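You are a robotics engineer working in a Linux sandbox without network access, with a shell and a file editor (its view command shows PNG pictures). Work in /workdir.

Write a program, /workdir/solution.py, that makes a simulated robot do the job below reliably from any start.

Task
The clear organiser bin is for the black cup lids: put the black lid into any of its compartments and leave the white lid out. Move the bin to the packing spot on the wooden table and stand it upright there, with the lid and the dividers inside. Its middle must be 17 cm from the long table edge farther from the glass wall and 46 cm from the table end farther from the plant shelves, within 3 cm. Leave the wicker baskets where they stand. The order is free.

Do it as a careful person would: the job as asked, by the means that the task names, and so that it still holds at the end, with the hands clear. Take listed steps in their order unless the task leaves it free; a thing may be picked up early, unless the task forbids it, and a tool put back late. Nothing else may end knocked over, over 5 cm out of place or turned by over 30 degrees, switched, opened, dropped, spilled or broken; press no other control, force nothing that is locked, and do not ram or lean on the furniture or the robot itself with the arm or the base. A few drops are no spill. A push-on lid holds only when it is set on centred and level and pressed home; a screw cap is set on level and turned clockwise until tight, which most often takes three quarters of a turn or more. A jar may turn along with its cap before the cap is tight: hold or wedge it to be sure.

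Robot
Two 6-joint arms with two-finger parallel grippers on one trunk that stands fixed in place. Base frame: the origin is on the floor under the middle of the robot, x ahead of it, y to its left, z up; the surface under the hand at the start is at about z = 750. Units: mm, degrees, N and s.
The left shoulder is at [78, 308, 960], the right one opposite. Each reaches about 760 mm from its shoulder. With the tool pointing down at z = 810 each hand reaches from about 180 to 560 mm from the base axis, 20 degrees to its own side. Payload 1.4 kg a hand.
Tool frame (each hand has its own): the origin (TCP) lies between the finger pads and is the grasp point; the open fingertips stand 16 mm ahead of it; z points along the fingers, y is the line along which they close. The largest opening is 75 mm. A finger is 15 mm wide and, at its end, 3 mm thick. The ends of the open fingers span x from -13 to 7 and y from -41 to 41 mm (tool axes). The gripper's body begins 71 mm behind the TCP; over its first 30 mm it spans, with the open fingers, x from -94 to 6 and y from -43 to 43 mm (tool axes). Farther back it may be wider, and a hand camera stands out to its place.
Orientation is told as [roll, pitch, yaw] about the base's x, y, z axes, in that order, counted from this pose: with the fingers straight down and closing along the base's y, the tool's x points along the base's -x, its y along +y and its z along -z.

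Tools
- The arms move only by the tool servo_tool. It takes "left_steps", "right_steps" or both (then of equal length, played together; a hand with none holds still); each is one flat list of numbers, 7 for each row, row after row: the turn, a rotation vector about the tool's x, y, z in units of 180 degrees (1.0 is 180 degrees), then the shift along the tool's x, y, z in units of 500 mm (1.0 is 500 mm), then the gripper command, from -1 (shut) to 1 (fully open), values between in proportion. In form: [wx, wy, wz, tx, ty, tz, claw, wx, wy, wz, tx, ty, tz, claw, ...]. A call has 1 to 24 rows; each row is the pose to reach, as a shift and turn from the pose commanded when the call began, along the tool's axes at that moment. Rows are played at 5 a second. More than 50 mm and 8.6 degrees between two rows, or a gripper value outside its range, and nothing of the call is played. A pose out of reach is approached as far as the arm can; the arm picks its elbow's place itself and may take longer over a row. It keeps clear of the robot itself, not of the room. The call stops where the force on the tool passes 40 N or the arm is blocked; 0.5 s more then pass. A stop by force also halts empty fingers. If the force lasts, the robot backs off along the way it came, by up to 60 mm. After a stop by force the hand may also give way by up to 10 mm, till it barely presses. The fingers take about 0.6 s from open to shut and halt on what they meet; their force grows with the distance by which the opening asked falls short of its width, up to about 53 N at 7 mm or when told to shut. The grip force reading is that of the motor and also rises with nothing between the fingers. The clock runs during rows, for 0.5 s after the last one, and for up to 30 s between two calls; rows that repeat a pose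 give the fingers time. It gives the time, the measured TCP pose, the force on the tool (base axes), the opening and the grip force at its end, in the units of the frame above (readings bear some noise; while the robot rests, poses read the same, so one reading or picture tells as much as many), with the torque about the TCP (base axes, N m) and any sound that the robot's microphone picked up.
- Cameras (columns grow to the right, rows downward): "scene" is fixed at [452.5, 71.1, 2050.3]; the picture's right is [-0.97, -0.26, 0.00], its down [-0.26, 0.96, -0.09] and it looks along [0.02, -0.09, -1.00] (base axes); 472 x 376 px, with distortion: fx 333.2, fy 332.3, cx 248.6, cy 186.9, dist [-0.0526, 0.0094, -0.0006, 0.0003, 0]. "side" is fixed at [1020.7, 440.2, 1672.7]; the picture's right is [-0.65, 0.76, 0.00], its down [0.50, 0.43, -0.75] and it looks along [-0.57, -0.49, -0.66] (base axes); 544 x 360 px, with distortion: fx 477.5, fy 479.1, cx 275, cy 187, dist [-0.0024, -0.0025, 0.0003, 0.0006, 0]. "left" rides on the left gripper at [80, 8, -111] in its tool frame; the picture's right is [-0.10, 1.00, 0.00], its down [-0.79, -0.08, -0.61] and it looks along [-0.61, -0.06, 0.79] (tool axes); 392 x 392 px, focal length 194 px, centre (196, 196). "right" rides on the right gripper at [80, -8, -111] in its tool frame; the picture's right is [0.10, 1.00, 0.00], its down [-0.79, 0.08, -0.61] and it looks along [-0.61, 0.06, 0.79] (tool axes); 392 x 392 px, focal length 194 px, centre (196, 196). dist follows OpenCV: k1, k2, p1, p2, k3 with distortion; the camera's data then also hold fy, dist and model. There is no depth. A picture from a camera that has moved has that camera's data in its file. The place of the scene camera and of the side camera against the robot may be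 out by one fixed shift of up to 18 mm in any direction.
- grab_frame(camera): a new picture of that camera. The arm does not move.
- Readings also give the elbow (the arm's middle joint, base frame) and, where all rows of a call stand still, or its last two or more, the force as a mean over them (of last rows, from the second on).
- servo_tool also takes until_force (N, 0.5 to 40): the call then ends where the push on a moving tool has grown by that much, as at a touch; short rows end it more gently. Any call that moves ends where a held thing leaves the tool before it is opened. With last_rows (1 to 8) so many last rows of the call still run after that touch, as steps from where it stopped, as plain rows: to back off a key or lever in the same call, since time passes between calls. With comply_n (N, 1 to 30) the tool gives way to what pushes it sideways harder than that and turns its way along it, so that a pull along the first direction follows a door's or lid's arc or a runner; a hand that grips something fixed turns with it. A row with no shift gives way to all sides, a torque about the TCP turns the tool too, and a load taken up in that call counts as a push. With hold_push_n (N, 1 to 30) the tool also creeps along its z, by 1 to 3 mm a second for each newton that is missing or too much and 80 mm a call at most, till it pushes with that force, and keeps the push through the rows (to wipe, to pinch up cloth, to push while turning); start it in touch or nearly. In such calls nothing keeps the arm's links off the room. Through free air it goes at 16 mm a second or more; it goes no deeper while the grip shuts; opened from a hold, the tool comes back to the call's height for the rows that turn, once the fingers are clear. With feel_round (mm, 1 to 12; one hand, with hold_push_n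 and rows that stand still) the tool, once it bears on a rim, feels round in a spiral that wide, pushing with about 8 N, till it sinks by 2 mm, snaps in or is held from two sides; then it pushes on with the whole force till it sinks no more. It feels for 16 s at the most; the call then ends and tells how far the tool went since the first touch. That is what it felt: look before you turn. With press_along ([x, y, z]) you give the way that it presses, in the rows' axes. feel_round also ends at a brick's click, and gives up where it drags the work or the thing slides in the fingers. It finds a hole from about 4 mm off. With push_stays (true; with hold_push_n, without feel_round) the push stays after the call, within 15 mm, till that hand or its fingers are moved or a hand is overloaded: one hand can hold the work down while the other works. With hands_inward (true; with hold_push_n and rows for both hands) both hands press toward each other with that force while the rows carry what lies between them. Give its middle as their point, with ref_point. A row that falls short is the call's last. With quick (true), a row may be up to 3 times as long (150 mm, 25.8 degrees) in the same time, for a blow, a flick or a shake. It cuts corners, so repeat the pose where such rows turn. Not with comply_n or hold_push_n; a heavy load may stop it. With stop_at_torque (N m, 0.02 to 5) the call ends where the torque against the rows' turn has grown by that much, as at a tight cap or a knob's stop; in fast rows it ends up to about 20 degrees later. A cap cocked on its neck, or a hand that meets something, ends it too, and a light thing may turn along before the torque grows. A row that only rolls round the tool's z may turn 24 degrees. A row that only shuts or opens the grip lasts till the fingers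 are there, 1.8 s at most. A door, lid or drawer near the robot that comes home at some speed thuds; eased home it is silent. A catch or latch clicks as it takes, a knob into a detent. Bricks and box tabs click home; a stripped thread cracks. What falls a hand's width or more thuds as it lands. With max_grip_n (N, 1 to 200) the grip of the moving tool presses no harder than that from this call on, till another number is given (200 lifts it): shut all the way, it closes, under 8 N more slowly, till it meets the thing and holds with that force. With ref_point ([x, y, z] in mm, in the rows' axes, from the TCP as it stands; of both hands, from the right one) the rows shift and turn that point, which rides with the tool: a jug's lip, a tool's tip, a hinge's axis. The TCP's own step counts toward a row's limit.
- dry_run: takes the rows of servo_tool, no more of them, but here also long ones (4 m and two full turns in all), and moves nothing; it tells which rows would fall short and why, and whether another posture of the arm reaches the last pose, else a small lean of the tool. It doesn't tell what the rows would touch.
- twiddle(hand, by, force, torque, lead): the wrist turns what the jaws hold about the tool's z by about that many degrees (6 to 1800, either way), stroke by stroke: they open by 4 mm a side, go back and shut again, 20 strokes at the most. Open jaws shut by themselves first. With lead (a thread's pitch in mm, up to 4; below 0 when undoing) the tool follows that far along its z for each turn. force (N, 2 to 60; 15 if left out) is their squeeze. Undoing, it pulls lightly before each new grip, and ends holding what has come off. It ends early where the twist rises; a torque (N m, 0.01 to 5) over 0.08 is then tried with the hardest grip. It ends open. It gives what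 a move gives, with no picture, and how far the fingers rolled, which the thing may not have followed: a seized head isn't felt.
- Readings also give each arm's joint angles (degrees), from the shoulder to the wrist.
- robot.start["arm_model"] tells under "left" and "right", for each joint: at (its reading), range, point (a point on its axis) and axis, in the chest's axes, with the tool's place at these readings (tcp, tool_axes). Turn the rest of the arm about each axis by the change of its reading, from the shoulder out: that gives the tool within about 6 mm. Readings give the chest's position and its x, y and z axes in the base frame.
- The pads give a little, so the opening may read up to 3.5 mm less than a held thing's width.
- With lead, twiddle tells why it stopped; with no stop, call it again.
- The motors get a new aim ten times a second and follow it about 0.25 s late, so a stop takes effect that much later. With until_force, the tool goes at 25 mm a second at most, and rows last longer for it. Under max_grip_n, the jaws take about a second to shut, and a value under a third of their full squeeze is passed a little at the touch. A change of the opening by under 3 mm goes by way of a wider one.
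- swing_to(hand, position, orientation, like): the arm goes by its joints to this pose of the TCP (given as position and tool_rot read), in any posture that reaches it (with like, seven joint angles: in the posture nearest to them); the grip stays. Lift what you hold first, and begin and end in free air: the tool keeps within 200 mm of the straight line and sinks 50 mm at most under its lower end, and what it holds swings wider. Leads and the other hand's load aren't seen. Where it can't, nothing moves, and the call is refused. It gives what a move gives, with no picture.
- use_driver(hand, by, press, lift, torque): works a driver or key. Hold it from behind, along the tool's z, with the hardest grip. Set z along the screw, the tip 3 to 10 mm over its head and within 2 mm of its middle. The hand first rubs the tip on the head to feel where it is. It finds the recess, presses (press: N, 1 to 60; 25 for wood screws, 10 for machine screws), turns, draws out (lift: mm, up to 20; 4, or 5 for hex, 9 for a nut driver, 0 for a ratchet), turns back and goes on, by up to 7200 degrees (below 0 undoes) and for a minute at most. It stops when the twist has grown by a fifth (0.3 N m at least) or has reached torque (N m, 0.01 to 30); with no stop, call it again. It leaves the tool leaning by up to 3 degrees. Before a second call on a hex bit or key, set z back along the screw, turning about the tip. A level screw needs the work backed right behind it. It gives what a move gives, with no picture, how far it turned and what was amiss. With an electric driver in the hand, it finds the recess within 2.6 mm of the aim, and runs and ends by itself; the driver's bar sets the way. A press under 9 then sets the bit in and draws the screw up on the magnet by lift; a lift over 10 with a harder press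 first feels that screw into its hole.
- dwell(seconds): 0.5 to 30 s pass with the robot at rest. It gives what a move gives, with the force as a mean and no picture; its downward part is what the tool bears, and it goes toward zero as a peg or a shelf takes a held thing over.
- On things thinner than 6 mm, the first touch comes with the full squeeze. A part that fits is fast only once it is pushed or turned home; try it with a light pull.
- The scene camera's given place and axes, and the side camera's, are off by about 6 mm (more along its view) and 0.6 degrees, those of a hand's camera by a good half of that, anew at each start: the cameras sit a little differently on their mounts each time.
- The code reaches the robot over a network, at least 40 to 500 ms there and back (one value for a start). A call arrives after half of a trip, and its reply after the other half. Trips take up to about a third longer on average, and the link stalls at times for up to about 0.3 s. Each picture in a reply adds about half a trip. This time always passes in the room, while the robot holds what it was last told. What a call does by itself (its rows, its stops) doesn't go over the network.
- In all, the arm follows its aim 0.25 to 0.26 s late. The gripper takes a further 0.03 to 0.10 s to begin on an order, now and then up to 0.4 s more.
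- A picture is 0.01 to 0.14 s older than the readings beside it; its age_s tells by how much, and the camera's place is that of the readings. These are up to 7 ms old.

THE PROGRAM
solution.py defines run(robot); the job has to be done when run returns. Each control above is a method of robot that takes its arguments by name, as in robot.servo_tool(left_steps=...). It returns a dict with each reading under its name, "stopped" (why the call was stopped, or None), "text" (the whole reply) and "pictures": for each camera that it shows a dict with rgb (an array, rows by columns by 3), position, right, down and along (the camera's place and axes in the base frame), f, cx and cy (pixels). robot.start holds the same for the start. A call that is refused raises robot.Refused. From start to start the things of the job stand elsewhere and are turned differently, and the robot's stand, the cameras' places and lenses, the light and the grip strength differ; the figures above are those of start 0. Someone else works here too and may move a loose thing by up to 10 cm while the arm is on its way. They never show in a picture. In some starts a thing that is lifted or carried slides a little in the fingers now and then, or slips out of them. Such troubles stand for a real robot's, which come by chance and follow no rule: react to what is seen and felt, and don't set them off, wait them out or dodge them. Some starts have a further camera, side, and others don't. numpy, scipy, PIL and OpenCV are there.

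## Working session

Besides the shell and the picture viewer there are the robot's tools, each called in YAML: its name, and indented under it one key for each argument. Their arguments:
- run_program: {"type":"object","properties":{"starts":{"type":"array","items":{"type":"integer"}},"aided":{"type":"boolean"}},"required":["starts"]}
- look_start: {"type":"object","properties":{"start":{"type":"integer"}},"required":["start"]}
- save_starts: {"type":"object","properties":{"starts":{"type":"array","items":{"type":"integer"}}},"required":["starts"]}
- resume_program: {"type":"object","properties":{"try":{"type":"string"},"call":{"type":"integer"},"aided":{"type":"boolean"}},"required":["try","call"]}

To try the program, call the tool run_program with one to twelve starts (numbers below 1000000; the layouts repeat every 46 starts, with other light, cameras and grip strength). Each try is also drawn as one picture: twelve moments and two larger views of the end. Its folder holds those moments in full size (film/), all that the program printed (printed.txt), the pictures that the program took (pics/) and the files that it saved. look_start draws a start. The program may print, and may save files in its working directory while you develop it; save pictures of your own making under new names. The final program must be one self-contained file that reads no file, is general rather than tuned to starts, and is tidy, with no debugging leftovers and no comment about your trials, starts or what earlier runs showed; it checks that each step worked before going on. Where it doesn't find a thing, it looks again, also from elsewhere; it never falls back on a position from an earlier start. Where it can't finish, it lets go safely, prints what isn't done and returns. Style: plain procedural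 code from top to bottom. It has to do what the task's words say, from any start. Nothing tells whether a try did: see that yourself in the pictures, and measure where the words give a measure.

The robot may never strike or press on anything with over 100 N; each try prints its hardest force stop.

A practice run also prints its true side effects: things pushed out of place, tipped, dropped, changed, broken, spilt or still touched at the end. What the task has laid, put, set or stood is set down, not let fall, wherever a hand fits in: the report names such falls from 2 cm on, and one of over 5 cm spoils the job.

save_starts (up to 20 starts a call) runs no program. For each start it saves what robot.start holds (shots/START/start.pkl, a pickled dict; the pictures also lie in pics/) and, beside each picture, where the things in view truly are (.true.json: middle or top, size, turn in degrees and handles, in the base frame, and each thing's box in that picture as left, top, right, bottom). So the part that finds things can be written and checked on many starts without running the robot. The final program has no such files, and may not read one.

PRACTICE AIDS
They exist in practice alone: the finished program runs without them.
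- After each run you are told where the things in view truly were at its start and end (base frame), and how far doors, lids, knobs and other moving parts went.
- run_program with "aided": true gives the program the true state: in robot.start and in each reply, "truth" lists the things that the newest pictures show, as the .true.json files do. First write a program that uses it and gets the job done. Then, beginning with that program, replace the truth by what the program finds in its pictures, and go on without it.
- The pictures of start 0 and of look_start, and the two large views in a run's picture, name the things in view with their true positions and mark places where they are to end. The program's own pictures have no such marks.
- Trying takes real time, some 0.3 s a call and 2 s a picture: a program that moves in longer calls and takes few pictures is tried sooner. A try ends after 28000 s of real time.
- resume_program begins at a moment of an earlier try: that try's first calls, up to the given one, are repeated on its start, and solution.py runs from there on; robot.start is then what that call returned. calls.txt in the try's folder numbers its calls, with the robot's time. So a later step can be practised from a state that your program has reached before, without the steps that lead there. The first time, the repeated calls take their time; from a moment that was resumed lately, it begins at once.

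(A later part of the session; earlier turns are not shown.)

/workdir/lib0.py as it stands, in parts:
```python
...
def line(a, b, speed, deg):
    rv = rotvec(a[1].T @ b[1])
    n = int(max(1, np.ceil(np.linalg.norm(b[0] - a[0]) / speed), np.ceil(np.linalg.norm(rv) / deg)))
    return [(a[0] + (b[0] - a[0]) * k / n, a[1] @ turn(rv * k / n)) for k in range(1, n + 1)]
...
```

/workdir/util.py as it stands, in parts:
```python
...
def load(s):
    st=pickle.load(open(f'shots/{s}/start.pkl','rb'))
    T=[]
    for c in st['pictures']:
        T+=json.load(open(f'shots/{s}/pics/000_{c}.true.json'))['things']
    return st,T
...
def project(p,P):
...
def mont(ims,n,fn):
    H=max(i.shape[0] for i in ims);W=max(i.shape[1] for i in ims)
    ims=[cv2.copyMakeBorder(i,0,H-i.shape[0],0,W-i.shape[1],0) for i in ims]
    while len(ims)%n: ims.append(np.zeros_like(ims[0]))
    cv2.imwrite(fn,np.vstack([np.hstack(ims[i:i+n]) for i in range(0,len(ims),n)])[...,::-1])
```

```bash
cd /workdir && sed -n 330,900p main.py
```

```text
        change = np.zeros(len(values))
        for sharpness in range(1, 7):
            weights = found / (1 + ((gaps - jacobian @ change) / max(0.5, reach / sharpness)) ** 2) ** 2 / 1.5
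            change = np.linalg.solve(jacobian.T @ (weights[:, None] * jacobian) + np.diag(stiffness),
                                     jacobian.T @ (weights * gaps) + stiffness * (guess - values))
        values = values + change
    return values, found & (np.abs(gaps - jacobian @ change) < 1.2), in_view


def brightening(image):
    return lambda pixels, normals: sample(image, pixels + normals) - sample(image, pixels - normals)


def calibrate_on_fingers(bot, picture):
    """Finds where the left camera sits against its open fingertips, and keeps the clearest measurement."""
    points, directions = points_along(FINGER_OUTLINES, 1.5)

    def outline(shift):
        pixels = project(bot.mount['left'], points - shift)
        return pixels, across(project(bot.mount['left'], points - shift + directions) - pixels)

    shift, matched, _ = fit_outline(outline, brightening(shade(picture, 0)), [0, 0, 0], [5, 5, 6], (12, 8, 4, 2, 2), 0.12)
    if matched.mean() > max(bot.finger_match, 0.6):
        bot.camera_shift['left'], bot.finger_match = shift, matched.mean()


# ---------------------------------------------------------------- finding the table

def table_border(picture):
    """Points round the table top as far as it is seen, and for each whether it is more than the picture's frame."""
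    rgb = cv2.GaussianBlur(picture['rgb'].astype(np.float32), (0, 0), 1)
    warmth = rgb[..., 0] - rgb[..., 2]
    level = np.percentile(warmth, 92)
    wood = (warmth > max(0.25 * level, 8)) & (rgb[..., 0] > 0.5 * np.median(rgb[warmth >= level, 0]))
    wood = cv2.morphologyEx(np.uint8(wood), cv2.MORPH_OPEN, np.ones((3, 3)))
    patches = [contour[:, 0] for contour in cv2.findContours(wood, cv2.RETR_EXTERNAL, cv2.CHAIN_APPROX_NONE)[0]
               if cv2.contourArea(contour) > 900]
    if not patches:
        raise Setback('the table is not in view')
    pixels = np.vstack(patches)
    inside = np.all((pixels > 2) & (pixels < np.array(wood.shape[::-1]) - 3), 1)
    return on_level(picture, pixels, TABLE_Z), inside


def outermost_edge(points, real, azimuth):
    """The side of a border that faces away from `azimuth`: its points and the length over which it is seen."""
    depth, along = (points @ yawed(azimuth)).T[:2]
    on_edge = real & (depth < np.percentile(depth, 1) + 18)
    return points[on_edge], 20 * len(set(along[on_edge] // 20))


def find_near_edge(picture):
    """The yaw of the table and the distance of its near edge from the robot."""
    points, real = table_border(picture)
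    yaw = max(np.arange(-60, 60.5, 0.5), key=lambda azimuth: len(outermost_edge(points, real, azimuth)[0]))
    edge, length = outermost_edge(points, real, yaw)
    if length < 250:
        raise Setback('the near edge of the table is not in view')
    depth, along = (edge @ yawed(yaw)).T[:2]
    yaw -= np.degrees(np.polyfit(along, depth, 1)[0])
    return yaw, np.median(edge @ yawed(yaw)[:, 0]) - EDGE_ROUNDING


def find_right_end(picture, yaw, near):
    """Where the right end of the table lies along the table's y, or None."""
    points, real = table_border(picture)
    nearby = np.abs(points @ yawed(yaw)[:, 0] - near - 300) < 350
    if not nearby.any():
        return None
    edge, length = outermost_edge(points[nearby], real[nearby], yaw + 90)
    return np.median(edge @ yawed(yaw)[:, 1]) - EDGE_ROUNDING if length >= 160 else None


# ---------------------------------------------------------------- finding the bin

def search_bin(picture, image, around, reach, yaws):
    """The place within `reach` where the bin's straight edges best match the bright lines of the picture."""
    step, rim = 4, 50
    ticks = step * np.arange(-reach // step - rim, reach // step + rim + 1)
    grid = np.stack(np.meshgrid(ticks, ticks, [0], indexing='ij'), -1)[:, :, 0]
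    best, place = -np.inf, None
    for yaw in yaws:
        centre, score = np.r_[around[:5], around[5] + yaw], 0
        for middle, axis, length in BIN_BARS:
            view = sample(image, project(picture, to_base(centre, grid + middle)))
            line = view - (np.roll(view, 2, 1 - axis) + np.roll(view, -2, 1 - axis)) / 2
            line = cv2.blur(np.clip(np.nan_to_num(line), -0.15, 0.15), np.roll([1, length // step], axis))
            score = score + cv2.dilate(line, np.ones((3, 3)))[rim:-rim, rim:-rim] * np.sqrt(length)
        score = cv2.blur(score, (3, 3))
        if score.max() > best:
            offset = grid[rim:-rim, rim:-rim].reshape(-1, 3)[score.argmax()]
            best, place = score.max(), np.r_[to_base(centre, offset), centre[3:]]
    return place


def find_bin(picture, around, reach, turned, spread):
    """The bin's place within `reach` and `turned` degrees of `around`, or None. `spread` is the doubt in height and tilt."""
    image = shade(picture, 2)
    guess = search_bin(picture, image, around, reach, np.arange(-turned, turned + 1, 4))
    points, directions = points_along(BIN_EDGES + [np.array(line) * [1, -1, 1] for line in BIN_EDGES], 10)
    distances = np.linalg.norm(to_base(guess, points) - picture['position'], axis=1)
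    widths = np.maximum(2, 4.5 * picture['f'] / distances)[:, None, None]

    def outline(place):
        pixels = project(picture, to_base(place, points))
        return pixels, across(project(picture, to_base(place, points + directions)) - pixels)

    def bright_line(pixels, normals):
        a, b = sample(image, pixels - widths * normals), sample(image, pixels + widths * normals)
        return sample(image, pixels) - 0.75 * np.maximum(a, b) - 0.25 * np.minimum(a, b)

    place, matched, in_view = fit_outline(outline, bright_line, guess, [30, 30, spread[0], spread[1], spread[1], 5],
                                          (12, 9, 6, 4, 3, 2, 2), 0.03)
    return place if matched.sum() > max(45, 0.55 * in_view.sum()) else None


def bin_from_scene(bot, around, reach=130, turned=12):
    return find_bin(look(bot, 'scene'), np.r_[around[:2], TABLE_Z, 0, 0, around[5]], reach, turned, (4, 0.3))


def bin_from_hand(bot, hand, around):
    """The bin's place as this arm's readings have it, their errors included."""
    place = find_bin(look(bot, hand), around, 130, 12, (15, 4))
    if place is None:
        raise Setback(f'the {hand} hand does not see the bin')
    return place


# ---------------------------------------------------------------- finding the lid

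def lid_silhouette(picture, place):
    """Pixels round the lid with their outward normals."""
    angles = np.linspace(0, 2 * np.pi, 72, endpoint=False)
    rings = [np.c_[radius * np.cos(angles), radius * np.sin(angles), z + 0 * angles] for radius, z in LID_PROFILE]
    pixels = project(picture, to_base(place, rings))
    normals = across(np.roll(pixels[1], -1, 0) - np.roll(pixels[1], 1, 0))
    normals *= np.sign(np.sum(normals * (pixels[1] - pixels[1].mean(0))))
    return pixels[np.sum(pixels * normals, -1).argmax(0), np.arange(len(angles))], normals


def lid_shade(picture):
    """A picture in which the black lid is dark, with its small glints removed."""
    red = cv2.morphologyEx(picture['rgb'][..., 0], cv2.MORPH_OPEN, np.ones((3, 3)))
    return shade(dict(picture, rgb=red[..., None]), 0)


def fit_lid(picture, guess, spread, reaches=(8, 6, 4, 3, 2, 2)):
    """The lid's place near `guess`, or None."""
    place, matched, in_view = fit_outline(lambda values: lid_silhouette(picture, values), brightening(lid_shade(picture)),
                                          guess, [*spread, spread[-1], 0.01], reaches, 0.15)
    return place if matched.sum() > max(28, 0.55 * in_view.sum()) else None


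def find_lid(picture, table, heights):
    """The middle of the black lid's foot, from the best dark round patch on the table, or None."""
    rgb = cv2.GaussianBlur(picture['rgb'].astype(np.float32), (0, 0), 0.7)
    warmth = rgb[..., 0] - rgb[..., 2]
    wood = np.median(rgb[warmth >= np.percentile(warmth, 90), 0])
    dark = (rgb[..., 0] < 0.45 * wood) & (warmth < 0.08 * wood) & ~picture['hidden']
    dark = cv2.morphologyEx(np.uint8(dark), cv2.MORPH_CLOSE, np.ones((3, 3)))
    best, lid = 0.25, None
    for contour in cv2.findContours(dark, cv2.RETR_EXTERNAL, cv2.CHAIN_APPROX_NONE)[0]:
        hull = cv2.convexHull(contour)[:, 0]
        for z in heights:
            points = np.float32(on_level(picture, hull, z + LID_HEIGHT / 3)[:, :2])
            middle, radius = cv2.minEnclosingCircle(points)
            x, y, _ = to_local(table, [*middle, z])
            if -30 < x < 820 and -30 < y < 1400 and abs(radius / LID_RADIUS - 1) < 0.18:
                score = cv2.contourArea(points) / (np.pi * radius ** 2) - 3 * abs(radius / LID_RADIUS - 1)
                if score > best:
                    best, lid = score, np.array([*middle, z, 0, 0, table[5]])
    return lid


def find_cover_edge(picture, lid):
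    """How far the lid's middle lies behind the near edge of the basket's cover, and that edge's yaw; or None.

    The edge shows as the upper border of the basket's white lining.
    """
    image = shade(picture, 2)
    depths = np.arange(-20.0, 200)
    grid = np.stack(np.meshgrid(-depths, np.arange(-200, 201, 5), [-COVER_THICKNESS], indexing='ij'), -1)[:, :, 0]
    beside_lid = np.linalg.norm(grid, axis=2) > LID_RADIUS + 12
    best, edge = 8.0, None
    for yaw in lid[5] + np.arange(-12, 12.5, 1):
        view = np.where(beside_lid, sample(image, project(picture, to_base(np.r_[lid[:5], yaw], grid))), np.nan)
        score = np.clip(np.nan_to_num(view[4:] - view[:-4]), -0.7, 0.7).sum(1)
        score = np.convolve(score, [0.25, 0.5, 0.25], 'same')
        if score.max() > best:
            best, edge = score.max(), (depths[2 + score.argmax()], yaw)
    return edge


# ---------------------------------------------------------------- the table and the bin

def survey(bot):
    """Clears the view and gives the place of the table's near right corner."""
    for hand in SIDES:
        rise(bot, hand)
    bot.table_yaw, near = find_near_edge(look(bot, 'scene'))
    for hand in SIDES:
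        park(bot, hand)
    middle = np.r_[yawed(bot.table_yaw) @ [near + 350, -200, TABLE_Z], 0, 0, bot.table_yaw]
    box = find_bin(look(bot, 'scene'), middle, 450, 24, (10, 0.3))
    if box is None:
        raise Setback('the bin is not in view')
    bot.camera_shift['scene'] = bot.camera_shift['scene'] + [0, 0, TABLE_Z - box[2]]
    box[2] = TABLE_Z
    picture = look(bot, 'scene')
    yaw, near = find_near_edge(picture)
    end = find_right_end(picture, yaw, near)
    if end is None:
        end = right_end_from_hand(bot, box, yaw, near)
    return np.r_[yawed(yaw) @ [near, end, TABLE_Z], 0, 0, yaw]


def right_end_from_hand(bot, box, yaw, near):
    """Looks at the table's end together with the bin, whose known place corrects that of the hand's camera."""
    shoulder = arm_chain(bot, 'right', np.zeros(6))[1][0]
    for aside in (200, 300, 100):
        heading = to_base(box, [0, -aside, 0]) - shoulder
        azimuth = np.degrees(np.arctan2(heading[1], heading[0]))
        position = np.r_[shoulder[:2], 1100] + yawed(azimuth) @ [250, 0, 0]
        swing(bot, 'right', first_reachable(bot, 'right', [(position, tool_axes(azimuth, pitch)) for pitch in (68, 62, 56)],
                                            'a view of the table'), 0)
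        picture = look(bot, 'right')
        seen = find_bin(picture, box, 80, 8, (15, 4))
        if seen is not None:
            correction = axes_of(box) @ axes_of(seen).T
            end = find_right_end(dict(picture, position=to_base(box, to_local(seen, picture['position'])),
                                      **{name: correction @ picture[name] for name in VIEW_AXES}), yaw, near)
            if end is not None:
                return end
    raise Setback('the end of the table is not in view')


def wall_grasp(box, roll, height=0, pitch=85):
    return pose_at(box, [-122, 0, 60 + height], 0, pitch, roll)


def slide_bin(bot, box, spot):
    """Pinches the bin's low wall with the right hand and slides the bin to the spot."""
    def margin(roll):
        poses = [wall_grasp(place, roll, height) for place in (box, spot) for height in (0, 70)]
        return min(solve_arm(bot, 'right', pose)[1] for pose in poses)

    roll = max((90, -90), key=margin)
    views = [wall_grasp(box, roll, 170, pitch) for pitch in (75, 65, 55)]
    swing(bot, 'right', first_reachable(bot, 'right', views, 'the bin'), 60)
    seen = bin_from_hand(bot, 'right', box)
    move(bot, 'right', wall_grasp(seen, roll, 70))
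    closer = bin_from_hand(bot, 'right', seen)
    if np.linalg.norm(closer[:3] - seen[:3]) > 20:
        raise Setback('the bin has moved')
    move(bot, 'right', wall_grasp(closer, roll), 15)
    if not 1 < set_fingers(bot, 'right', 0) < 9:
        raise Setback("the fingers missed the bin's wall")
    for attempt in range(4):
        now = bin_from_scene(bot, box)
        if now is None and attempt > 0:
            break
        box = box if now is None else now
        if np.linalg.norm(box[:2] - spot[:2]) < 5:
            break
        position, axes = bot.aim['right'] if attempt else tool_pose(bot, 'right')
        rotation = yawed(0 if attempt else spot[5] - box[5])
        goal = np.r_[spot[:2], 0] + rotation @ (position - np.r_[box[:2], 0]), rotation @ axes
        if not reachable(bot, 'right', [goal], 0):
            raise Setback('the right hand cannot follow the bin to its spot')
        play(bot, 'right', straight(bot.aim['right'], goal, 15))
        if bot.reading['right_opening'] < 1:
            raise Setback('the bin slipped out of the fingers')
        box = spot
    let_go_of_bin(bot)


def let_go_of_bin(bot):
    play(bot, 'right', [tool_pose(bot, 'right')] * 2)
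    set_fingers(bot, 'right', 40)
    move(bot, 'right', backed(tool_pose(bot, 'right'), 60), 20)


# ---------------------------------------------------------------- the lid

def pinch_pose(lid, behind_edge, azimuth, pitch, back=0.0, below=5.0):
    """The open hand's pose with its lower fingertip under the lid's overhang, or `back` from there."""
    axes = tool_axes(azimuth, pitch, 90)
    upwards = np.cross(axes[:, 2], axes[:, 0])
    upwards *= np.sign(upwards[2])
    inset = behind_edge + 5
    depth = np.sqrt(LID_RADIUS ** 2 - (inset * np.sin(np.radians(azimuth))) ** 2) - inset * np.cos(np.radians(azimuth))
    tip = np.array([-inset, 0, -depth * np.tan(np.radians(pitch)) - below]) - back * yawed(azimuth)[:, 0]
    return pose_at(lid, tip - FINGERTIP * axes[:, 2] + FULL_OPENING / 2 * upwards - 1 * axes[:, 0], azimuth, pitch, 90)


def choose_approach(bot, lid, behind_edge):
    for azimuth, pitch in [(0, 25), (15, 25), (30, 25), (0, 35), (15, 35), (30, 35), (45, 25), (45, 35), (60, 25)]:
        pose = pinch_pose(lid, behind_edge, azimuth, pitch)
        if reachable(bot, 'left', [pose, raised(pose, 90), pinch_pose(lid, behind_edge, azimuth, pitch, 35)], 5):
            return azimuth, pitch
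    raise Setback('the left hand cannot reach under the lid')


def inspect_lid(bot, table, lid):
    """Looks at the lid from above with the left hand; gives its place, turned as the edge in front, and how far behind that it lies."""
    views = [backed(pose_at(lid, [0, 0, 0], azimuth, pitch, 90), distance)
             for pitch, distance in ((60, 160), (50, 170), (70, 150), (40, 180)) for azimuth in (0, 20, 40)]
    swing(bot, 'left', first_reachable(bot, 'left', views, 'a view of the lid'), FULL_OPENING)
    picture = look(bot, 'left')
    lid = find_lid(picture, table, lid[2] + np.arange(-60, 61, 10))
    if lid is not None:
        lid = fit_lid(picture, lid, (20, 20, 20, 3))
    if lid is None:
        raise Setback('the left hand does not see the black lid')
    edge = find_cover_edge(picture, lid)
    if edge is None:
        raise Setback("the left hand does not see the basket's edge")
    return np.r_[lid[:5], edge[1]], edge[0]


def follow_lid(bot, lid):
    """The lid's place from a new picture of the left hand."""
    now = fit_lid(look(bot, 'left'), lid, (8, 8, 8, 1.5))
    if now is None:
        raise Setback('the lid is not where it was')
    return now


def pinch_lid(bot, lid, behind_edge):
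    """Brings the lower finger under the overhang, then shuts the fingers while the hand tips the lid up."""
    azimuth, pitch = choose_approach(bot, lid, behind_edge)
    swing(bot, 'left', raised(pinch_pose(lid, behind_edge, azimuth, pitch, 35), 70))
    lid = follow_lid(bot, lid)
    move(bot, 'left', pinch_pose(lid, behind_edge, azimuth, pitch, 35), 20)
    lid = follow_lid(bot, lid)
    move(bot, 'left', pinch_pose(lid, behind_edge, azimuth, pitch, 12), 8)
    lid = follow_lid(bot, lid)
    move(bot, 'left', pinch_pose(lid, behind_edge, azimuth, pitch), 4)
    lid = follow_lid(bot, lid)
    lift = 2 * LID_RADIUS * np.sin(np.radians(pitch)) - 24
    move(bot, 'left', raised(tool_pose(bot, 'left'), lift), lift / 6, 24)
    set_fingers(bot, 'left', 0, max_grip_n=25)
    move(bot, 'left', raised(tool_pose(bot, 'left'), 40), 12)
    check_lid_held(bot)


def check_lid_held(bot):
    if not 10 < bot.reading['left_opening'] < 26:
        raise Setback('the lid is not in the fingers')


def held_lid_middle(bot):
    """Where the middle of the held lid is in the tool's axes."""
    check_lid_held(bot)
    picture = look(bot, 'left')
    image = lid_shade(picture)
    position, axes = tool_pose(bot, 'left')
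    angles = np.linspace(0, 2 * np.pi, 48, endpoint=False)
    ring = np.c_[np.cos(angles), 0 * angles, np.sin(angles)]
    best, middle = -np.inf, None
    for x in np.arange(-34, 35, 2):
        for z in np.arange(20, 62, 2):
            pixels = project(picture, position + ([x, -5, z] + LID_RADIUS * ring) @ axes.T)
            ends = pixels[[pixels[:, 1].argmin(), pixels[:, 1].argmax()]]
            outward = np.array([[0, -1], [0, 1]])[:, None] * np.array([1, 2, 3, 4])[:, None]
            score = np.nansum(sample(image, ends[:, None] + outward) - sample(image, ends[:, None] - outward))
            if score > best:
                best, middle = score, np.array([x, 0, z])
    return middle


def release_pose(box, middle, compartment, azimuth, pitch):
    """The tool's pose at which the lid stands on its lower edge in a front compartment."""
    axes = tool_axes(azimuth, pitch, 90)
    foot = np.array([-62, compartment, BIN_FLOOR + 2]) + 34 * yawed(azimuth)[:, 0]
    point = foot - axes @ (middle + [0, -LID_HEIGHT / 2, LID_RADIUS])
    return pose_at(box, point, azimuth, pitch, 90)


def put_lid_in_bin(bot, box):
    """Carries the lid over the bin, stands it in a compartment and lets it lie down."""
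    middle = held_lid_middle(bot)
    for compartment, azimuth in [(c, a) for a in (0, -15, -30) for c in (119, 0)]:
        pose = release_pose(box, middle, compartment, azimuth, 60)
        if reachable(bot, 'left', [pose, raised(pose, 100), raised(pose, 195)], 6):
            break
    else:
        raise Setback('the left hand cannot reach into the bin')
    rise(bot, 'left', 1020)
    swing(bot, 'left', raised(pose, 195))
    check_lid_held(bot)
    seen = bin_from_hand(bot, 'left', box)
    move(bot, 'left', raised(release_pose(seen, middle, compartment, azimuth, 60), 95), 25)
    middle = held_lid_middle(bot)
    seen = bin_from_hand(bot, 'left', seen)
    move(bot, 'left', raised(release_pose(seen, middle, compartment, azimuth, 60), 15), 15)
    move(bot, 'left', release_pose(seen, middle, compartment, azimuth, 60), 5)
    set_fingers(bot, 'left', 34)
    move(bot, 'left', backed(tool_pose(bot, 'left'), 36), 5)
    move(bot, 'left', raised(backed(tool_pose(bot, 'left'), 20), 50), 20)


# ---------------------------------------------------------------- the job

def run(robot):
    bot = connect(robot)
    calibrate_on_fingers(bot, robot.start['pictures']['left'])
    table = survey(bot)
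    spot = np.r_[to_base(table, SPOT), table[3:]]
    for _ in range(6):
        try:
            for hand in SIDES:
                park(bot, hand)
            picture = look(bot, 'scene')
            box = find_bin(picture, np.r_[to_base(table, [300, 420, 0]), table[3:]], 380, 24, (4, 0.3))
            lid = find_lid(picture, table, TABLE_Z + np.arange(0, 121, 10))
            if box is None:
                raise Setback('the bin is not in view')
            if np.linalg.norm(box[:2] - spot[:2]) > 12:
                slide_bin(bot, box, spot)
                continue
            if lid is None:
                raise Setback('the black lid is not in view')
            if np.all(np.abs(to_local(box, lid[:3])[:2]) < [115, 185]):
                print('Done: the bin stands on its spot with the black lid in it.')
                return
            lid, behind_edge = inspect_lid(bot, table, lid)
            if behind_edge > 36:
                print('The lid does not overhang.')
                return
            pinch_lid(bot, lid, behind_edge)
            put_lid_in_bin(bot, box)
        except Setback as setback:
            print('Setback:', setback)
            if bot.opening['right'] == 0:
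                let_go_of_bin(bot)
    print('Not done.')
```

```bash
cd /workdir && cat tail.py && cat util.py && cat show.py && ls runs | tail -20
```

```text
# ======== development wrapper ========
import pickle, time, sys
np.set_printoptions(linewidth=220, suppress=True, precision=1)
D = SimpleNamespace(n=0, truth={}, bot=None, depth=0)
class Spy:
    def __init__(s, r): s.r = r; s.start = r.start; s.Refused = r.Refused; s.note(r.start)
    def note(s, rep):
        for t in rep.get('truth', []):
            k = t['name']
            if k == 'cup lid':
                if 'white' not in D.truth and t['centre'][2] < 800 or 'white' in D.truth and np.linalg.norm(np.array(t['centre']) - D.truth['white']['centre']) < 3: k = 'white'
                else: k = 'black'
            if k in ('black', 'clear organiser bin', 'large basket lid', 'large lidded basket'):
                o = D.truth.get(k)
                if o is None or np.linalg.norm(np.array(o['centre']) - t['centre']) > 1.5 or abs(o['tilt'] - t['tilt']) > 1: print('      TRUE', k, t['centre'], 'yaw', t['yaw'], 'tilt', t['tilt'], t.get('foot_top_z'))
                else: continue
            D.truth[k] = t
    def servo_tool(s, **kw):
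        rep = s.r.servo_tool(**kw); D.n += 1; h = 'left' if 'left_steps' in kw else 'right'
        print('%3d' % D.n, '%.0fs' % rep['time'], sys._getframe(2).f_code.co_name, h, len(kw[h + '_steps']) // 7, 'p', rep[h + '_position'], 'F', rep[h + '_wrist_force'], 'open', rep[h + '_opening'], rep[h + '_grasp_force'], 'q', np.round(np.array(rep[h + '_joint angles'])[JOINTS]).astype(int), rep['stopped'] or '', rep.get('sound') or '')
        return rep
    def grab_frame(s, camera):
        rep = s.r.grab_frame(camera=camera); D.n += 1; s.note(rep); D.rep = rep
        return rep
    def __getattr__(s, k): return getattr(s.r, k)
def _wrap(name, show):
    f = globals()[name]
    def g(*a, **k):
        r = f(*a, **k); show(r, a); return r
    globals()[name] = g
def _look(r, a):
    bot = a[0]; pickle.dump(dict(pic=r, cam=a[1], reading={k: v for k, v in bot.reading.items() if k != 'pictures'}, truth=dict(D.truth), mount={h: dict(m, rgb=np.zeros((392, 392, 0))) for h, m in bot.mount.items()}, shift=bot.camera_shift), open('g%03d_%s.pkl' % (D.n, a[1]), 'wb'))
def _say(name): return lambda r, a: print('    %d' % D.n, name, r)
def _moved(r, a):
    p = tool_pose(a[0], a[1]); print('        err', p[0] - a[2][0], turn_vector(p[1] @ a[2][1].T))
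def _cal(r, a): print('    shift', a[0].camera_shift['left'], round(a[0].finger_match, 2))
_wrap('look', _look); _wrap('move', _moved); _wrap('swing', _moved); _wrap('calibrate_on_fingers', _cal)
for _n in ('find_bin', 'fit_lid', 'find_lid', 'find_cover_edge', 'find_near_edge', 'find_right_end', 'survey', 'choose_approach', 'held_lid_middle'): _wrap(_n, _say(_n))
_run = run
def run(robot):
    _run(Spy(robot))
import json,pickle,os,cv2,numpy as np
def load(s):
    st=pickle.load(open(f'shots/{s}/start.pkl','rb'))
    T=[]
    for c in st['pictures']:
        T+=json.load(open(f'shots/{s}/pics/000_{c}.true.json'))['things']
    return st,T
def get(T,name,black=True):
    for t in T:
        if t['name']==name:
            if name=='cup lid' and (t['centre'][2]>800)!=black: continue
            return t
def project(p,P):
    d=np.asarray(P,float)-p['position']
    z=d@p['along']; z=np.where(z>1,z,np.nan)
    x=d@p['right']/z; y=d@p['down']/z
    if 'dist' in p:
        k1,k2,p1,p2,k3=p['dist']; r2=x*x+y*y
        g=1+k1*r2+k2*r2**2+k3*r2**3
        x,y=x*g+2*p1*x*y+p2*(r2+2*x*x), y*g+p1*(r2+2*y*y)+2*p2*x*y
    return np.stack([p['cx']+p['f']*x,p['cy']+p.get('fy',p['f'])*y],-1)
def tframe(T):
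    b=get(T,'cup lid'); a=np.radians(b['yaw']+90)
    ex=np.array([np.cos(a),np.sin(a),0]); ey=np.array([-np.sin(a),np.cos(a),0])
    o=np.array([*b['centre'][:2],0])-340*ex-880*ey
    return o,ex,ey
def ortho(p,o,ex,ey,z,xr,yr,res):
    xs=np.arange(xr[1],xr[0],-res); ys=np.arange(yr[1],yr[0],-res)
    P=o+xs[:,None,None]*ex+ys[None,:,None]*ey+np.array([0,0,z])
    uv=np.nan_to_num(project(p,P),nan=-9).astype(np.float32)
    return cv2.remap(p['rgb'],uv[...,0],uv[...,1],cv2.INTER_CUBIC)
def mont(ims,n,fn):
    H=max(i.shape[0] for i in ims);W=max(i.shape[1] for i in ims)
    ims=[cv2.copyMakeBorder(i,0,H-i.shape[0],0,W-i.shape[1],0) for i in ims]
    while len(ims)%n: ims.append(np.zeros_like(ims[0]))
    cv2.imwrite(fn,np.vstack([np.hstack(ims[i:i+n]) for i in range(0,len(ims),n)])[...,::-1])
import sys,glob
from util import *
d=sys.argv[1]; sc=float(sys.argv[2]); n=int(sys.argv[3])
fs=sorted(glob.glob(d+'/pics/*.png'))
if len(sys.argv)>4: fs=[f for f in fs if any(k in os.path.basename(f) for k in sys.argv[4:])]
ims=[]
for f in fs:
    im=cv2.imread(f)[...,::-1]; im=cv2.resize(im,None,fx=sc,fy=sc,interpolation=cv2.INTER_CUBIC)
    cv2.putText(im,os.path.basename(f)[:-4],(5,18),0,0.55,(255,255,0),1); ims.append(im)
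mont(ims,n,'v/a.png'); print(len(ims))
002_start1
004_start0
005_start0
006_start2
006_start6
007_start13
007_start24
007_start7
008_start12
008_start3
008_start34
008_start9
009_start12
009_start29
009_start3
009_start9
```

```bash
cd /workdir && ls runs/009_start9 runs/009_start29 && cat runs/009_start29/printed.txt | cut -c1-220
```

```text
runs/009_start29:
calls.txt
film
film.png
g003_scene.pkl
g006_scene.pkl
g007_scene.pkl
g008_scene.pkl
g010_right.pkl
g012_right.pkl
g015_scene.pkl
g017_scene.pkl
g019_scene.pkl
g021_scene.pkl
pics
printed.txt
solution.py

runs/009_start9:
calls.txt
film
film.png
g003_scene.pkl
g006_scene.pkl
g007_scene.pkl
g008_scene.pkl
g010_right.pkl
g012_right.pkl
g015_scene.pkl
g017_right.pkl
g019_right.pkl
g022_scene.pkl
g024_right.pkl
g026_right.pkl
g029_scene.pkl
g031_scene.pkl
g033_scene.pkl
g039_scene.pkl
g041_left.pkl
g043_scene.pkl
g045_left.pkl
g047_scene.pkl
g049_left.pkl
pics
printed.txt
solution.py
      TRUE black [177.0, 559.0, 863.0] yaw -45.0 tilt 0 [853.0, 872.0]
      TRUE clear organiser bin [571.0, 29.0, 838.0] yaw -45.0 tilt 0 [750.0, 926.0]
      TRUE large basket lid [177.0, 672.0, 849.0] yaw -45.0 tilt 0 [845.0, 853.0]
      TRUE large lidded basket [177.0, 672.0, 797.0] yaw -45.0 tilt 0 [750.0, 845.0]
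    shift [ 4.1 -0.6 -0.5] 0.98
  1 2s move left 5 p [396.7, 300.4, 998.1] F [-1.5, 0.3, -4.0] open 75.0 0.1 q [ 0 15 82 73 90  0]  
        err [-0.5  0.2 -1.9] [0.1 0.4 0.1]
  2 4s move right 5 p [398.0, -300.8, 999.2] F [-2.3, 1.1, -2.3] open 75.2 0.1 q [ 0 16 82 73 90  0]  
        err [ 1.1  0.8 -0.8] [0.1 0.5 0. ]
    3 find_near_edge (np.float64(45.023140207668), np.float64(200.86400818203467))
  4 8s swing left 18 p [-91.1, 561.4, 1018.8] F [-2.8, 5.2, 3.1] open 75.0 0.1 q [-120    3   92   70   90    0]  
        err [-1.   1.8 -1.2] [-0.2 -0.2  0.1]
  5 10s swing right 6 p [321.7, -451.3, 1019.0] F [5.4, -2.3, 3.7] open 75.2 0.1 q [-30   4  91  71  90   0]  
        err [ 1.8 -1.3 -1. ] [-0.   0.7 -0.2]
    6 find_bin [596.9  30.3 759.2  -0.1  -0.   45.1]
    7 find_near_edge (np.float64(44.98373767489463), np.float64(201.76163529620456))
    7 find_right_end -619.9336855589286
    7 survey [ 580.9 -295.9  750.     0.     0.    45. ]
    8 find_bin [596.4  30.5 751.   -0.1  -0.1  45.1]
    8 find_lid [-77.7 709.4 750.    0.    0.   45. ]
  9 23s swing right 23 p [512.1, -56.1, 984.4] F [2.5, 1.2, 1.8] open 60.1 0.1 q [  32   41   50   74   87 -102]  
        err [ 1.9 -0.4  3.3] [ 0.4 -0.6 -0.2]
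    10 find_bin [568.6  22.9 757.6  -1.    0.2  46.9]
 11 25s move right 3 p [485.1, -64.6, 891.8] F [-6.0, -6.0, -0.2] open 60.1 0.1 q [  34   44   64   67   89 -103]  
        err [-0.7 -0.6  2.4] [ 0.4 -0.3 -0. ]
    12 find_bin [567.7  28.  758.6  -0.7   0.4  47.2]
 13 27s move right 5 p [484.8, -59.7, 822.7] F [0.1, -0.1, 2.0] open 60.1 0.2 q [  34   48   73   55   89 -103]  
        err [-0.3  1.   2.4] [ 0.2 -0.3 -0.1]
 14 29s set_fingers right 4 p [487.4, -58.3, 821.9] F [-0.2, -0.2, 1.4] open 2.7 53.2 q [  34   48   73   54   89 -103]  
      TRUE clear organiser bin [569.0, 28.0, 838.0] yaw -45.0 tilt 0 [750.0, 926.0]
    15 find_bin [595.4  29.1 750.9  -0.   -0.   45.2]
 16 34s slide_bin right 17 p [286.7, 51.4, 826.7] F [7.6, -0.4, -0.1] open 2.9 53.0 q [ 64  38  91  47  94 -70]  
      TRUE clear organiser bin [377.0, 127.0, 838.0] yaw -49.0 tilt 0 [750.0, 926.0]
    17 find_bin [402.3 129.4 751.9  -0.   -0.1  40.9]
 18 36s slide_bin right 3 p [278.2, 49.4, 827.1] F [8.1, -12.5, 0.1] open 2.9 52.9 q [ 67  39  89  50  98 -65]  
      TRUE clear organiser bin [374.0, 120.0, 838.0] yaw -51.0 tilt 0 [750.0, 926.0]
    19 find_bin [399.1 122.1 751.4  -0.   -0.1  38.6]
 20 38s slide_bin right 3 p [268.4, 61.0, 828.2] F [11.3, -10.3, 0.9] open 2.9 52.2 q [ 69  43  83  54 101 -59]  
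      TRUE clear organiser bin [369.0, 125.0, 838.0] yaw -55.0 tilt 0 [750.0, 926.0]
    21 find_bin [394.7 127.3 751.7  -0.   -0.   35.3]
 22 39s slide_bin right 2 p [268.1, 61.3, 828.1] F [10.1, -13.4, 1.1] open 2.9 53.1 q [ 69  43  82  55 101 -59]  
Traceback (most recent call last):
  File "solution.py", line 809, in run
    _run(Spy(robot))
    ~~~~^^^^^^^^^^^^
  File "solution.py", line 749, in run
    slide_bin(bot, box, spot)
    ~~~~~~~~~^^^^^^^^^^^^^^^^
  File "solution.py", line 603, in slide_bin
    let_go_of_bin(bot)
    ~~~~~~~~~~~~~^^^^^
  File "solution.py", line 607, in let_go_of_bin
    play(bot, 'right', [tool_pose(bot, 'right')] * 2)
    ~~~~^^^^^^^^^^^^^^^^^^^^^^^^^^^^^^^^^^^^^^^^^^^^^
  File "solution.py", line 180, in play
    bot.reading = bot.robot.servo_tool(**{hand + '_steps': [float(value) for value in rows]}, **options)
                  ~~~~~~~~~~~~~~~~~~~~^^^^^^^^^^^^^^^^^^^^^^^^^^^^^^^^^^^^^^^^^^^^^^^^^^^^^^^^^^^^^^^^^^
  File "solution.py", line 787, in servo_tool
    rep = s.r.servo_tool(**kw); D.n += 1; h = 'left' if 'left_steps' in kw else 'right'
Refused: row 1 steps farther than a row can; nothing moved
```

View /workdir/start0/pics/000_side.png

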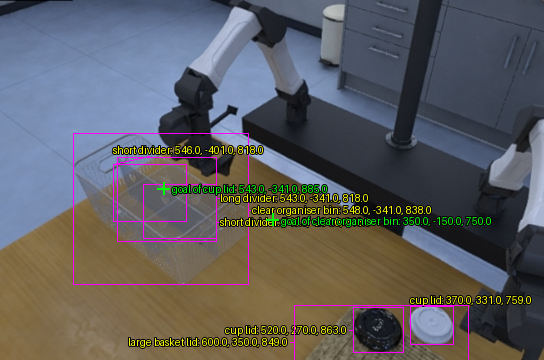

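View /workdir/runs/009_start29/film.png

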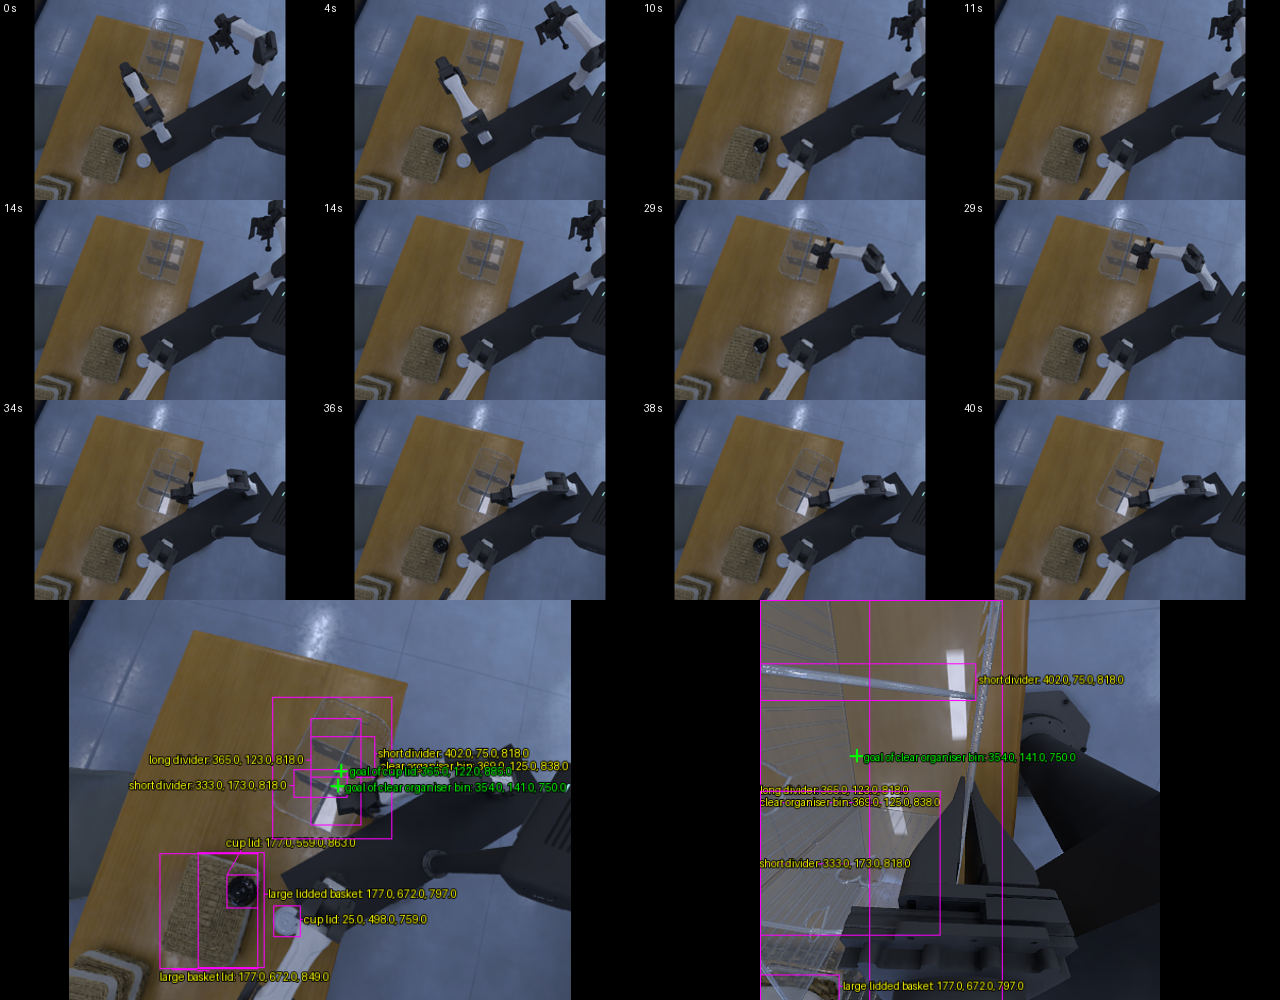

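```bash
cd /workdir && ls runs/009_start29/film runs/009_start29/pics && cat runs/009_start29/calls.txt | cut -c1-250 | tail -12
```

```text
runs/009_start29/film:
00_0s.png
01_4s.png
02_10s.png
03_11s.png
04_14s.png
05_14s.png
06_29s.png
07_29s.png
08_34s.png
09_36s.png
10_38s.png
11_40s.png

runs/009_start29/pics:
000_left.json
000_left.png
000_right.json
000_right.png
000_scene.json
000_scene.png
000_side.json
000_side.png
003_scene.json
003_scene.png
007_scene.json
007_scene.png
008_scene.json
008_scene.png
009_scene.json
009_scene.png
012_right.json
012_right.png
014_right.json
014_right.png
018_scene.json
018_scene.png
020_scene.json
020_scene.png
022_scene.json
022_scene.png
024_scene.json
024_scene.png
11 24.8 s servo_tool
12 25.0 s grab_frame
13 27.1 s servo_tool
14 29.0 s servo_tool
15 29.2 s grab_frame
16 33.8 s servo_tool
17 34.0 s grab_frame
18 35.8 s servo_tool
19 36.0 s grab_frame
20 37.7 s servo_tool
21 37.9 s grab_frame
22 39.3 s servo_tool
```

```bash
cd /workdir && cat > t30.py <<'E'
from util import *
import sys
ims=[]
for s in (0,29,9):
    st,T=load(s)
    for c in ('scene','side'):
        if c not in st['pictures']: continue
        p=st['pictures'][c]; im=cv2.resize(p['rgb'],None,fx=1.6,fy=1.6,interpolation=cv2.INTER_CUBIC)
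        im=np.uint8(255*(im/255.)**0.6)
        for z,col in ((800,(255,0,0)),(850,(0,255,0))):
            for x in (100,150):
                uv=project(p,[[x,-400,z],[x,400,z]])*1.6+0.3
                cv2.line(im,tuple(np.int32(uv[0])),tuple(np.int32(uv[1])),col,1)
        ims.append(im)
mont(ims,2,'v/a.png')
print(st.keys()); print(st['arm_model']['left'])
E
python t30.py
```

```text
dict_keys(['stopped', 'text', 'time', 'left_position', 'left_tool_rot', 'left_wrist_force', 'left_wrist_torque', 'left_opening', 'left_grasp_force', 'left_joint angles', 'left_elbow', 'right_position', 'right_tool_rot', 'right_wrist_force', 'right_wrist_torque', 'right_opening', 'right_grasp_force', 'right_joint angles', 'right_elbow', 'chest position', 'chest axes', 'pictures', 'arm_model'])
{'at': [0.27, 26.73, 0.0, 93.26, 60.06, 90.44, -0.28], 'range': [[-148.0, 173.0], [-88.0, 118.0], [0.0, 0.0], [2.0, 175.0], [-88.0, 88.0], [2.0, 178.0], [-118.0, 118.0]], 'point': [[60.0, 300.0, -40.9], [80.0, 299.9, 0.0], [80.0, 299.9, 0.0], [198.8, 299.3, 235.8], [440.9, 298.2, 165.3], [480.4, 298.0, 91.2], [440.8, 298.5, 56.0]], 'axis': [[0.0, 0.0, -1.0], [0.0047, 1.0, 0.0], [0.0, 0.0, 0.0], [0.0047, 1.0, 0.0], [0.0047, 1.0, 0.0], [1.0, -0.0047, -0.0009], [0.0009, -0.0077, 1.0]], 'slides': [False, False, False, False, False, False, False], 'tcp': [396.7, 299.9, -75.0], 'tool_axes': [[-1.0, 0.0096, 0.001], [0.0096, 0.9999, 0.0076], [-0.0009, 0.0077, -1.0]]}
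```

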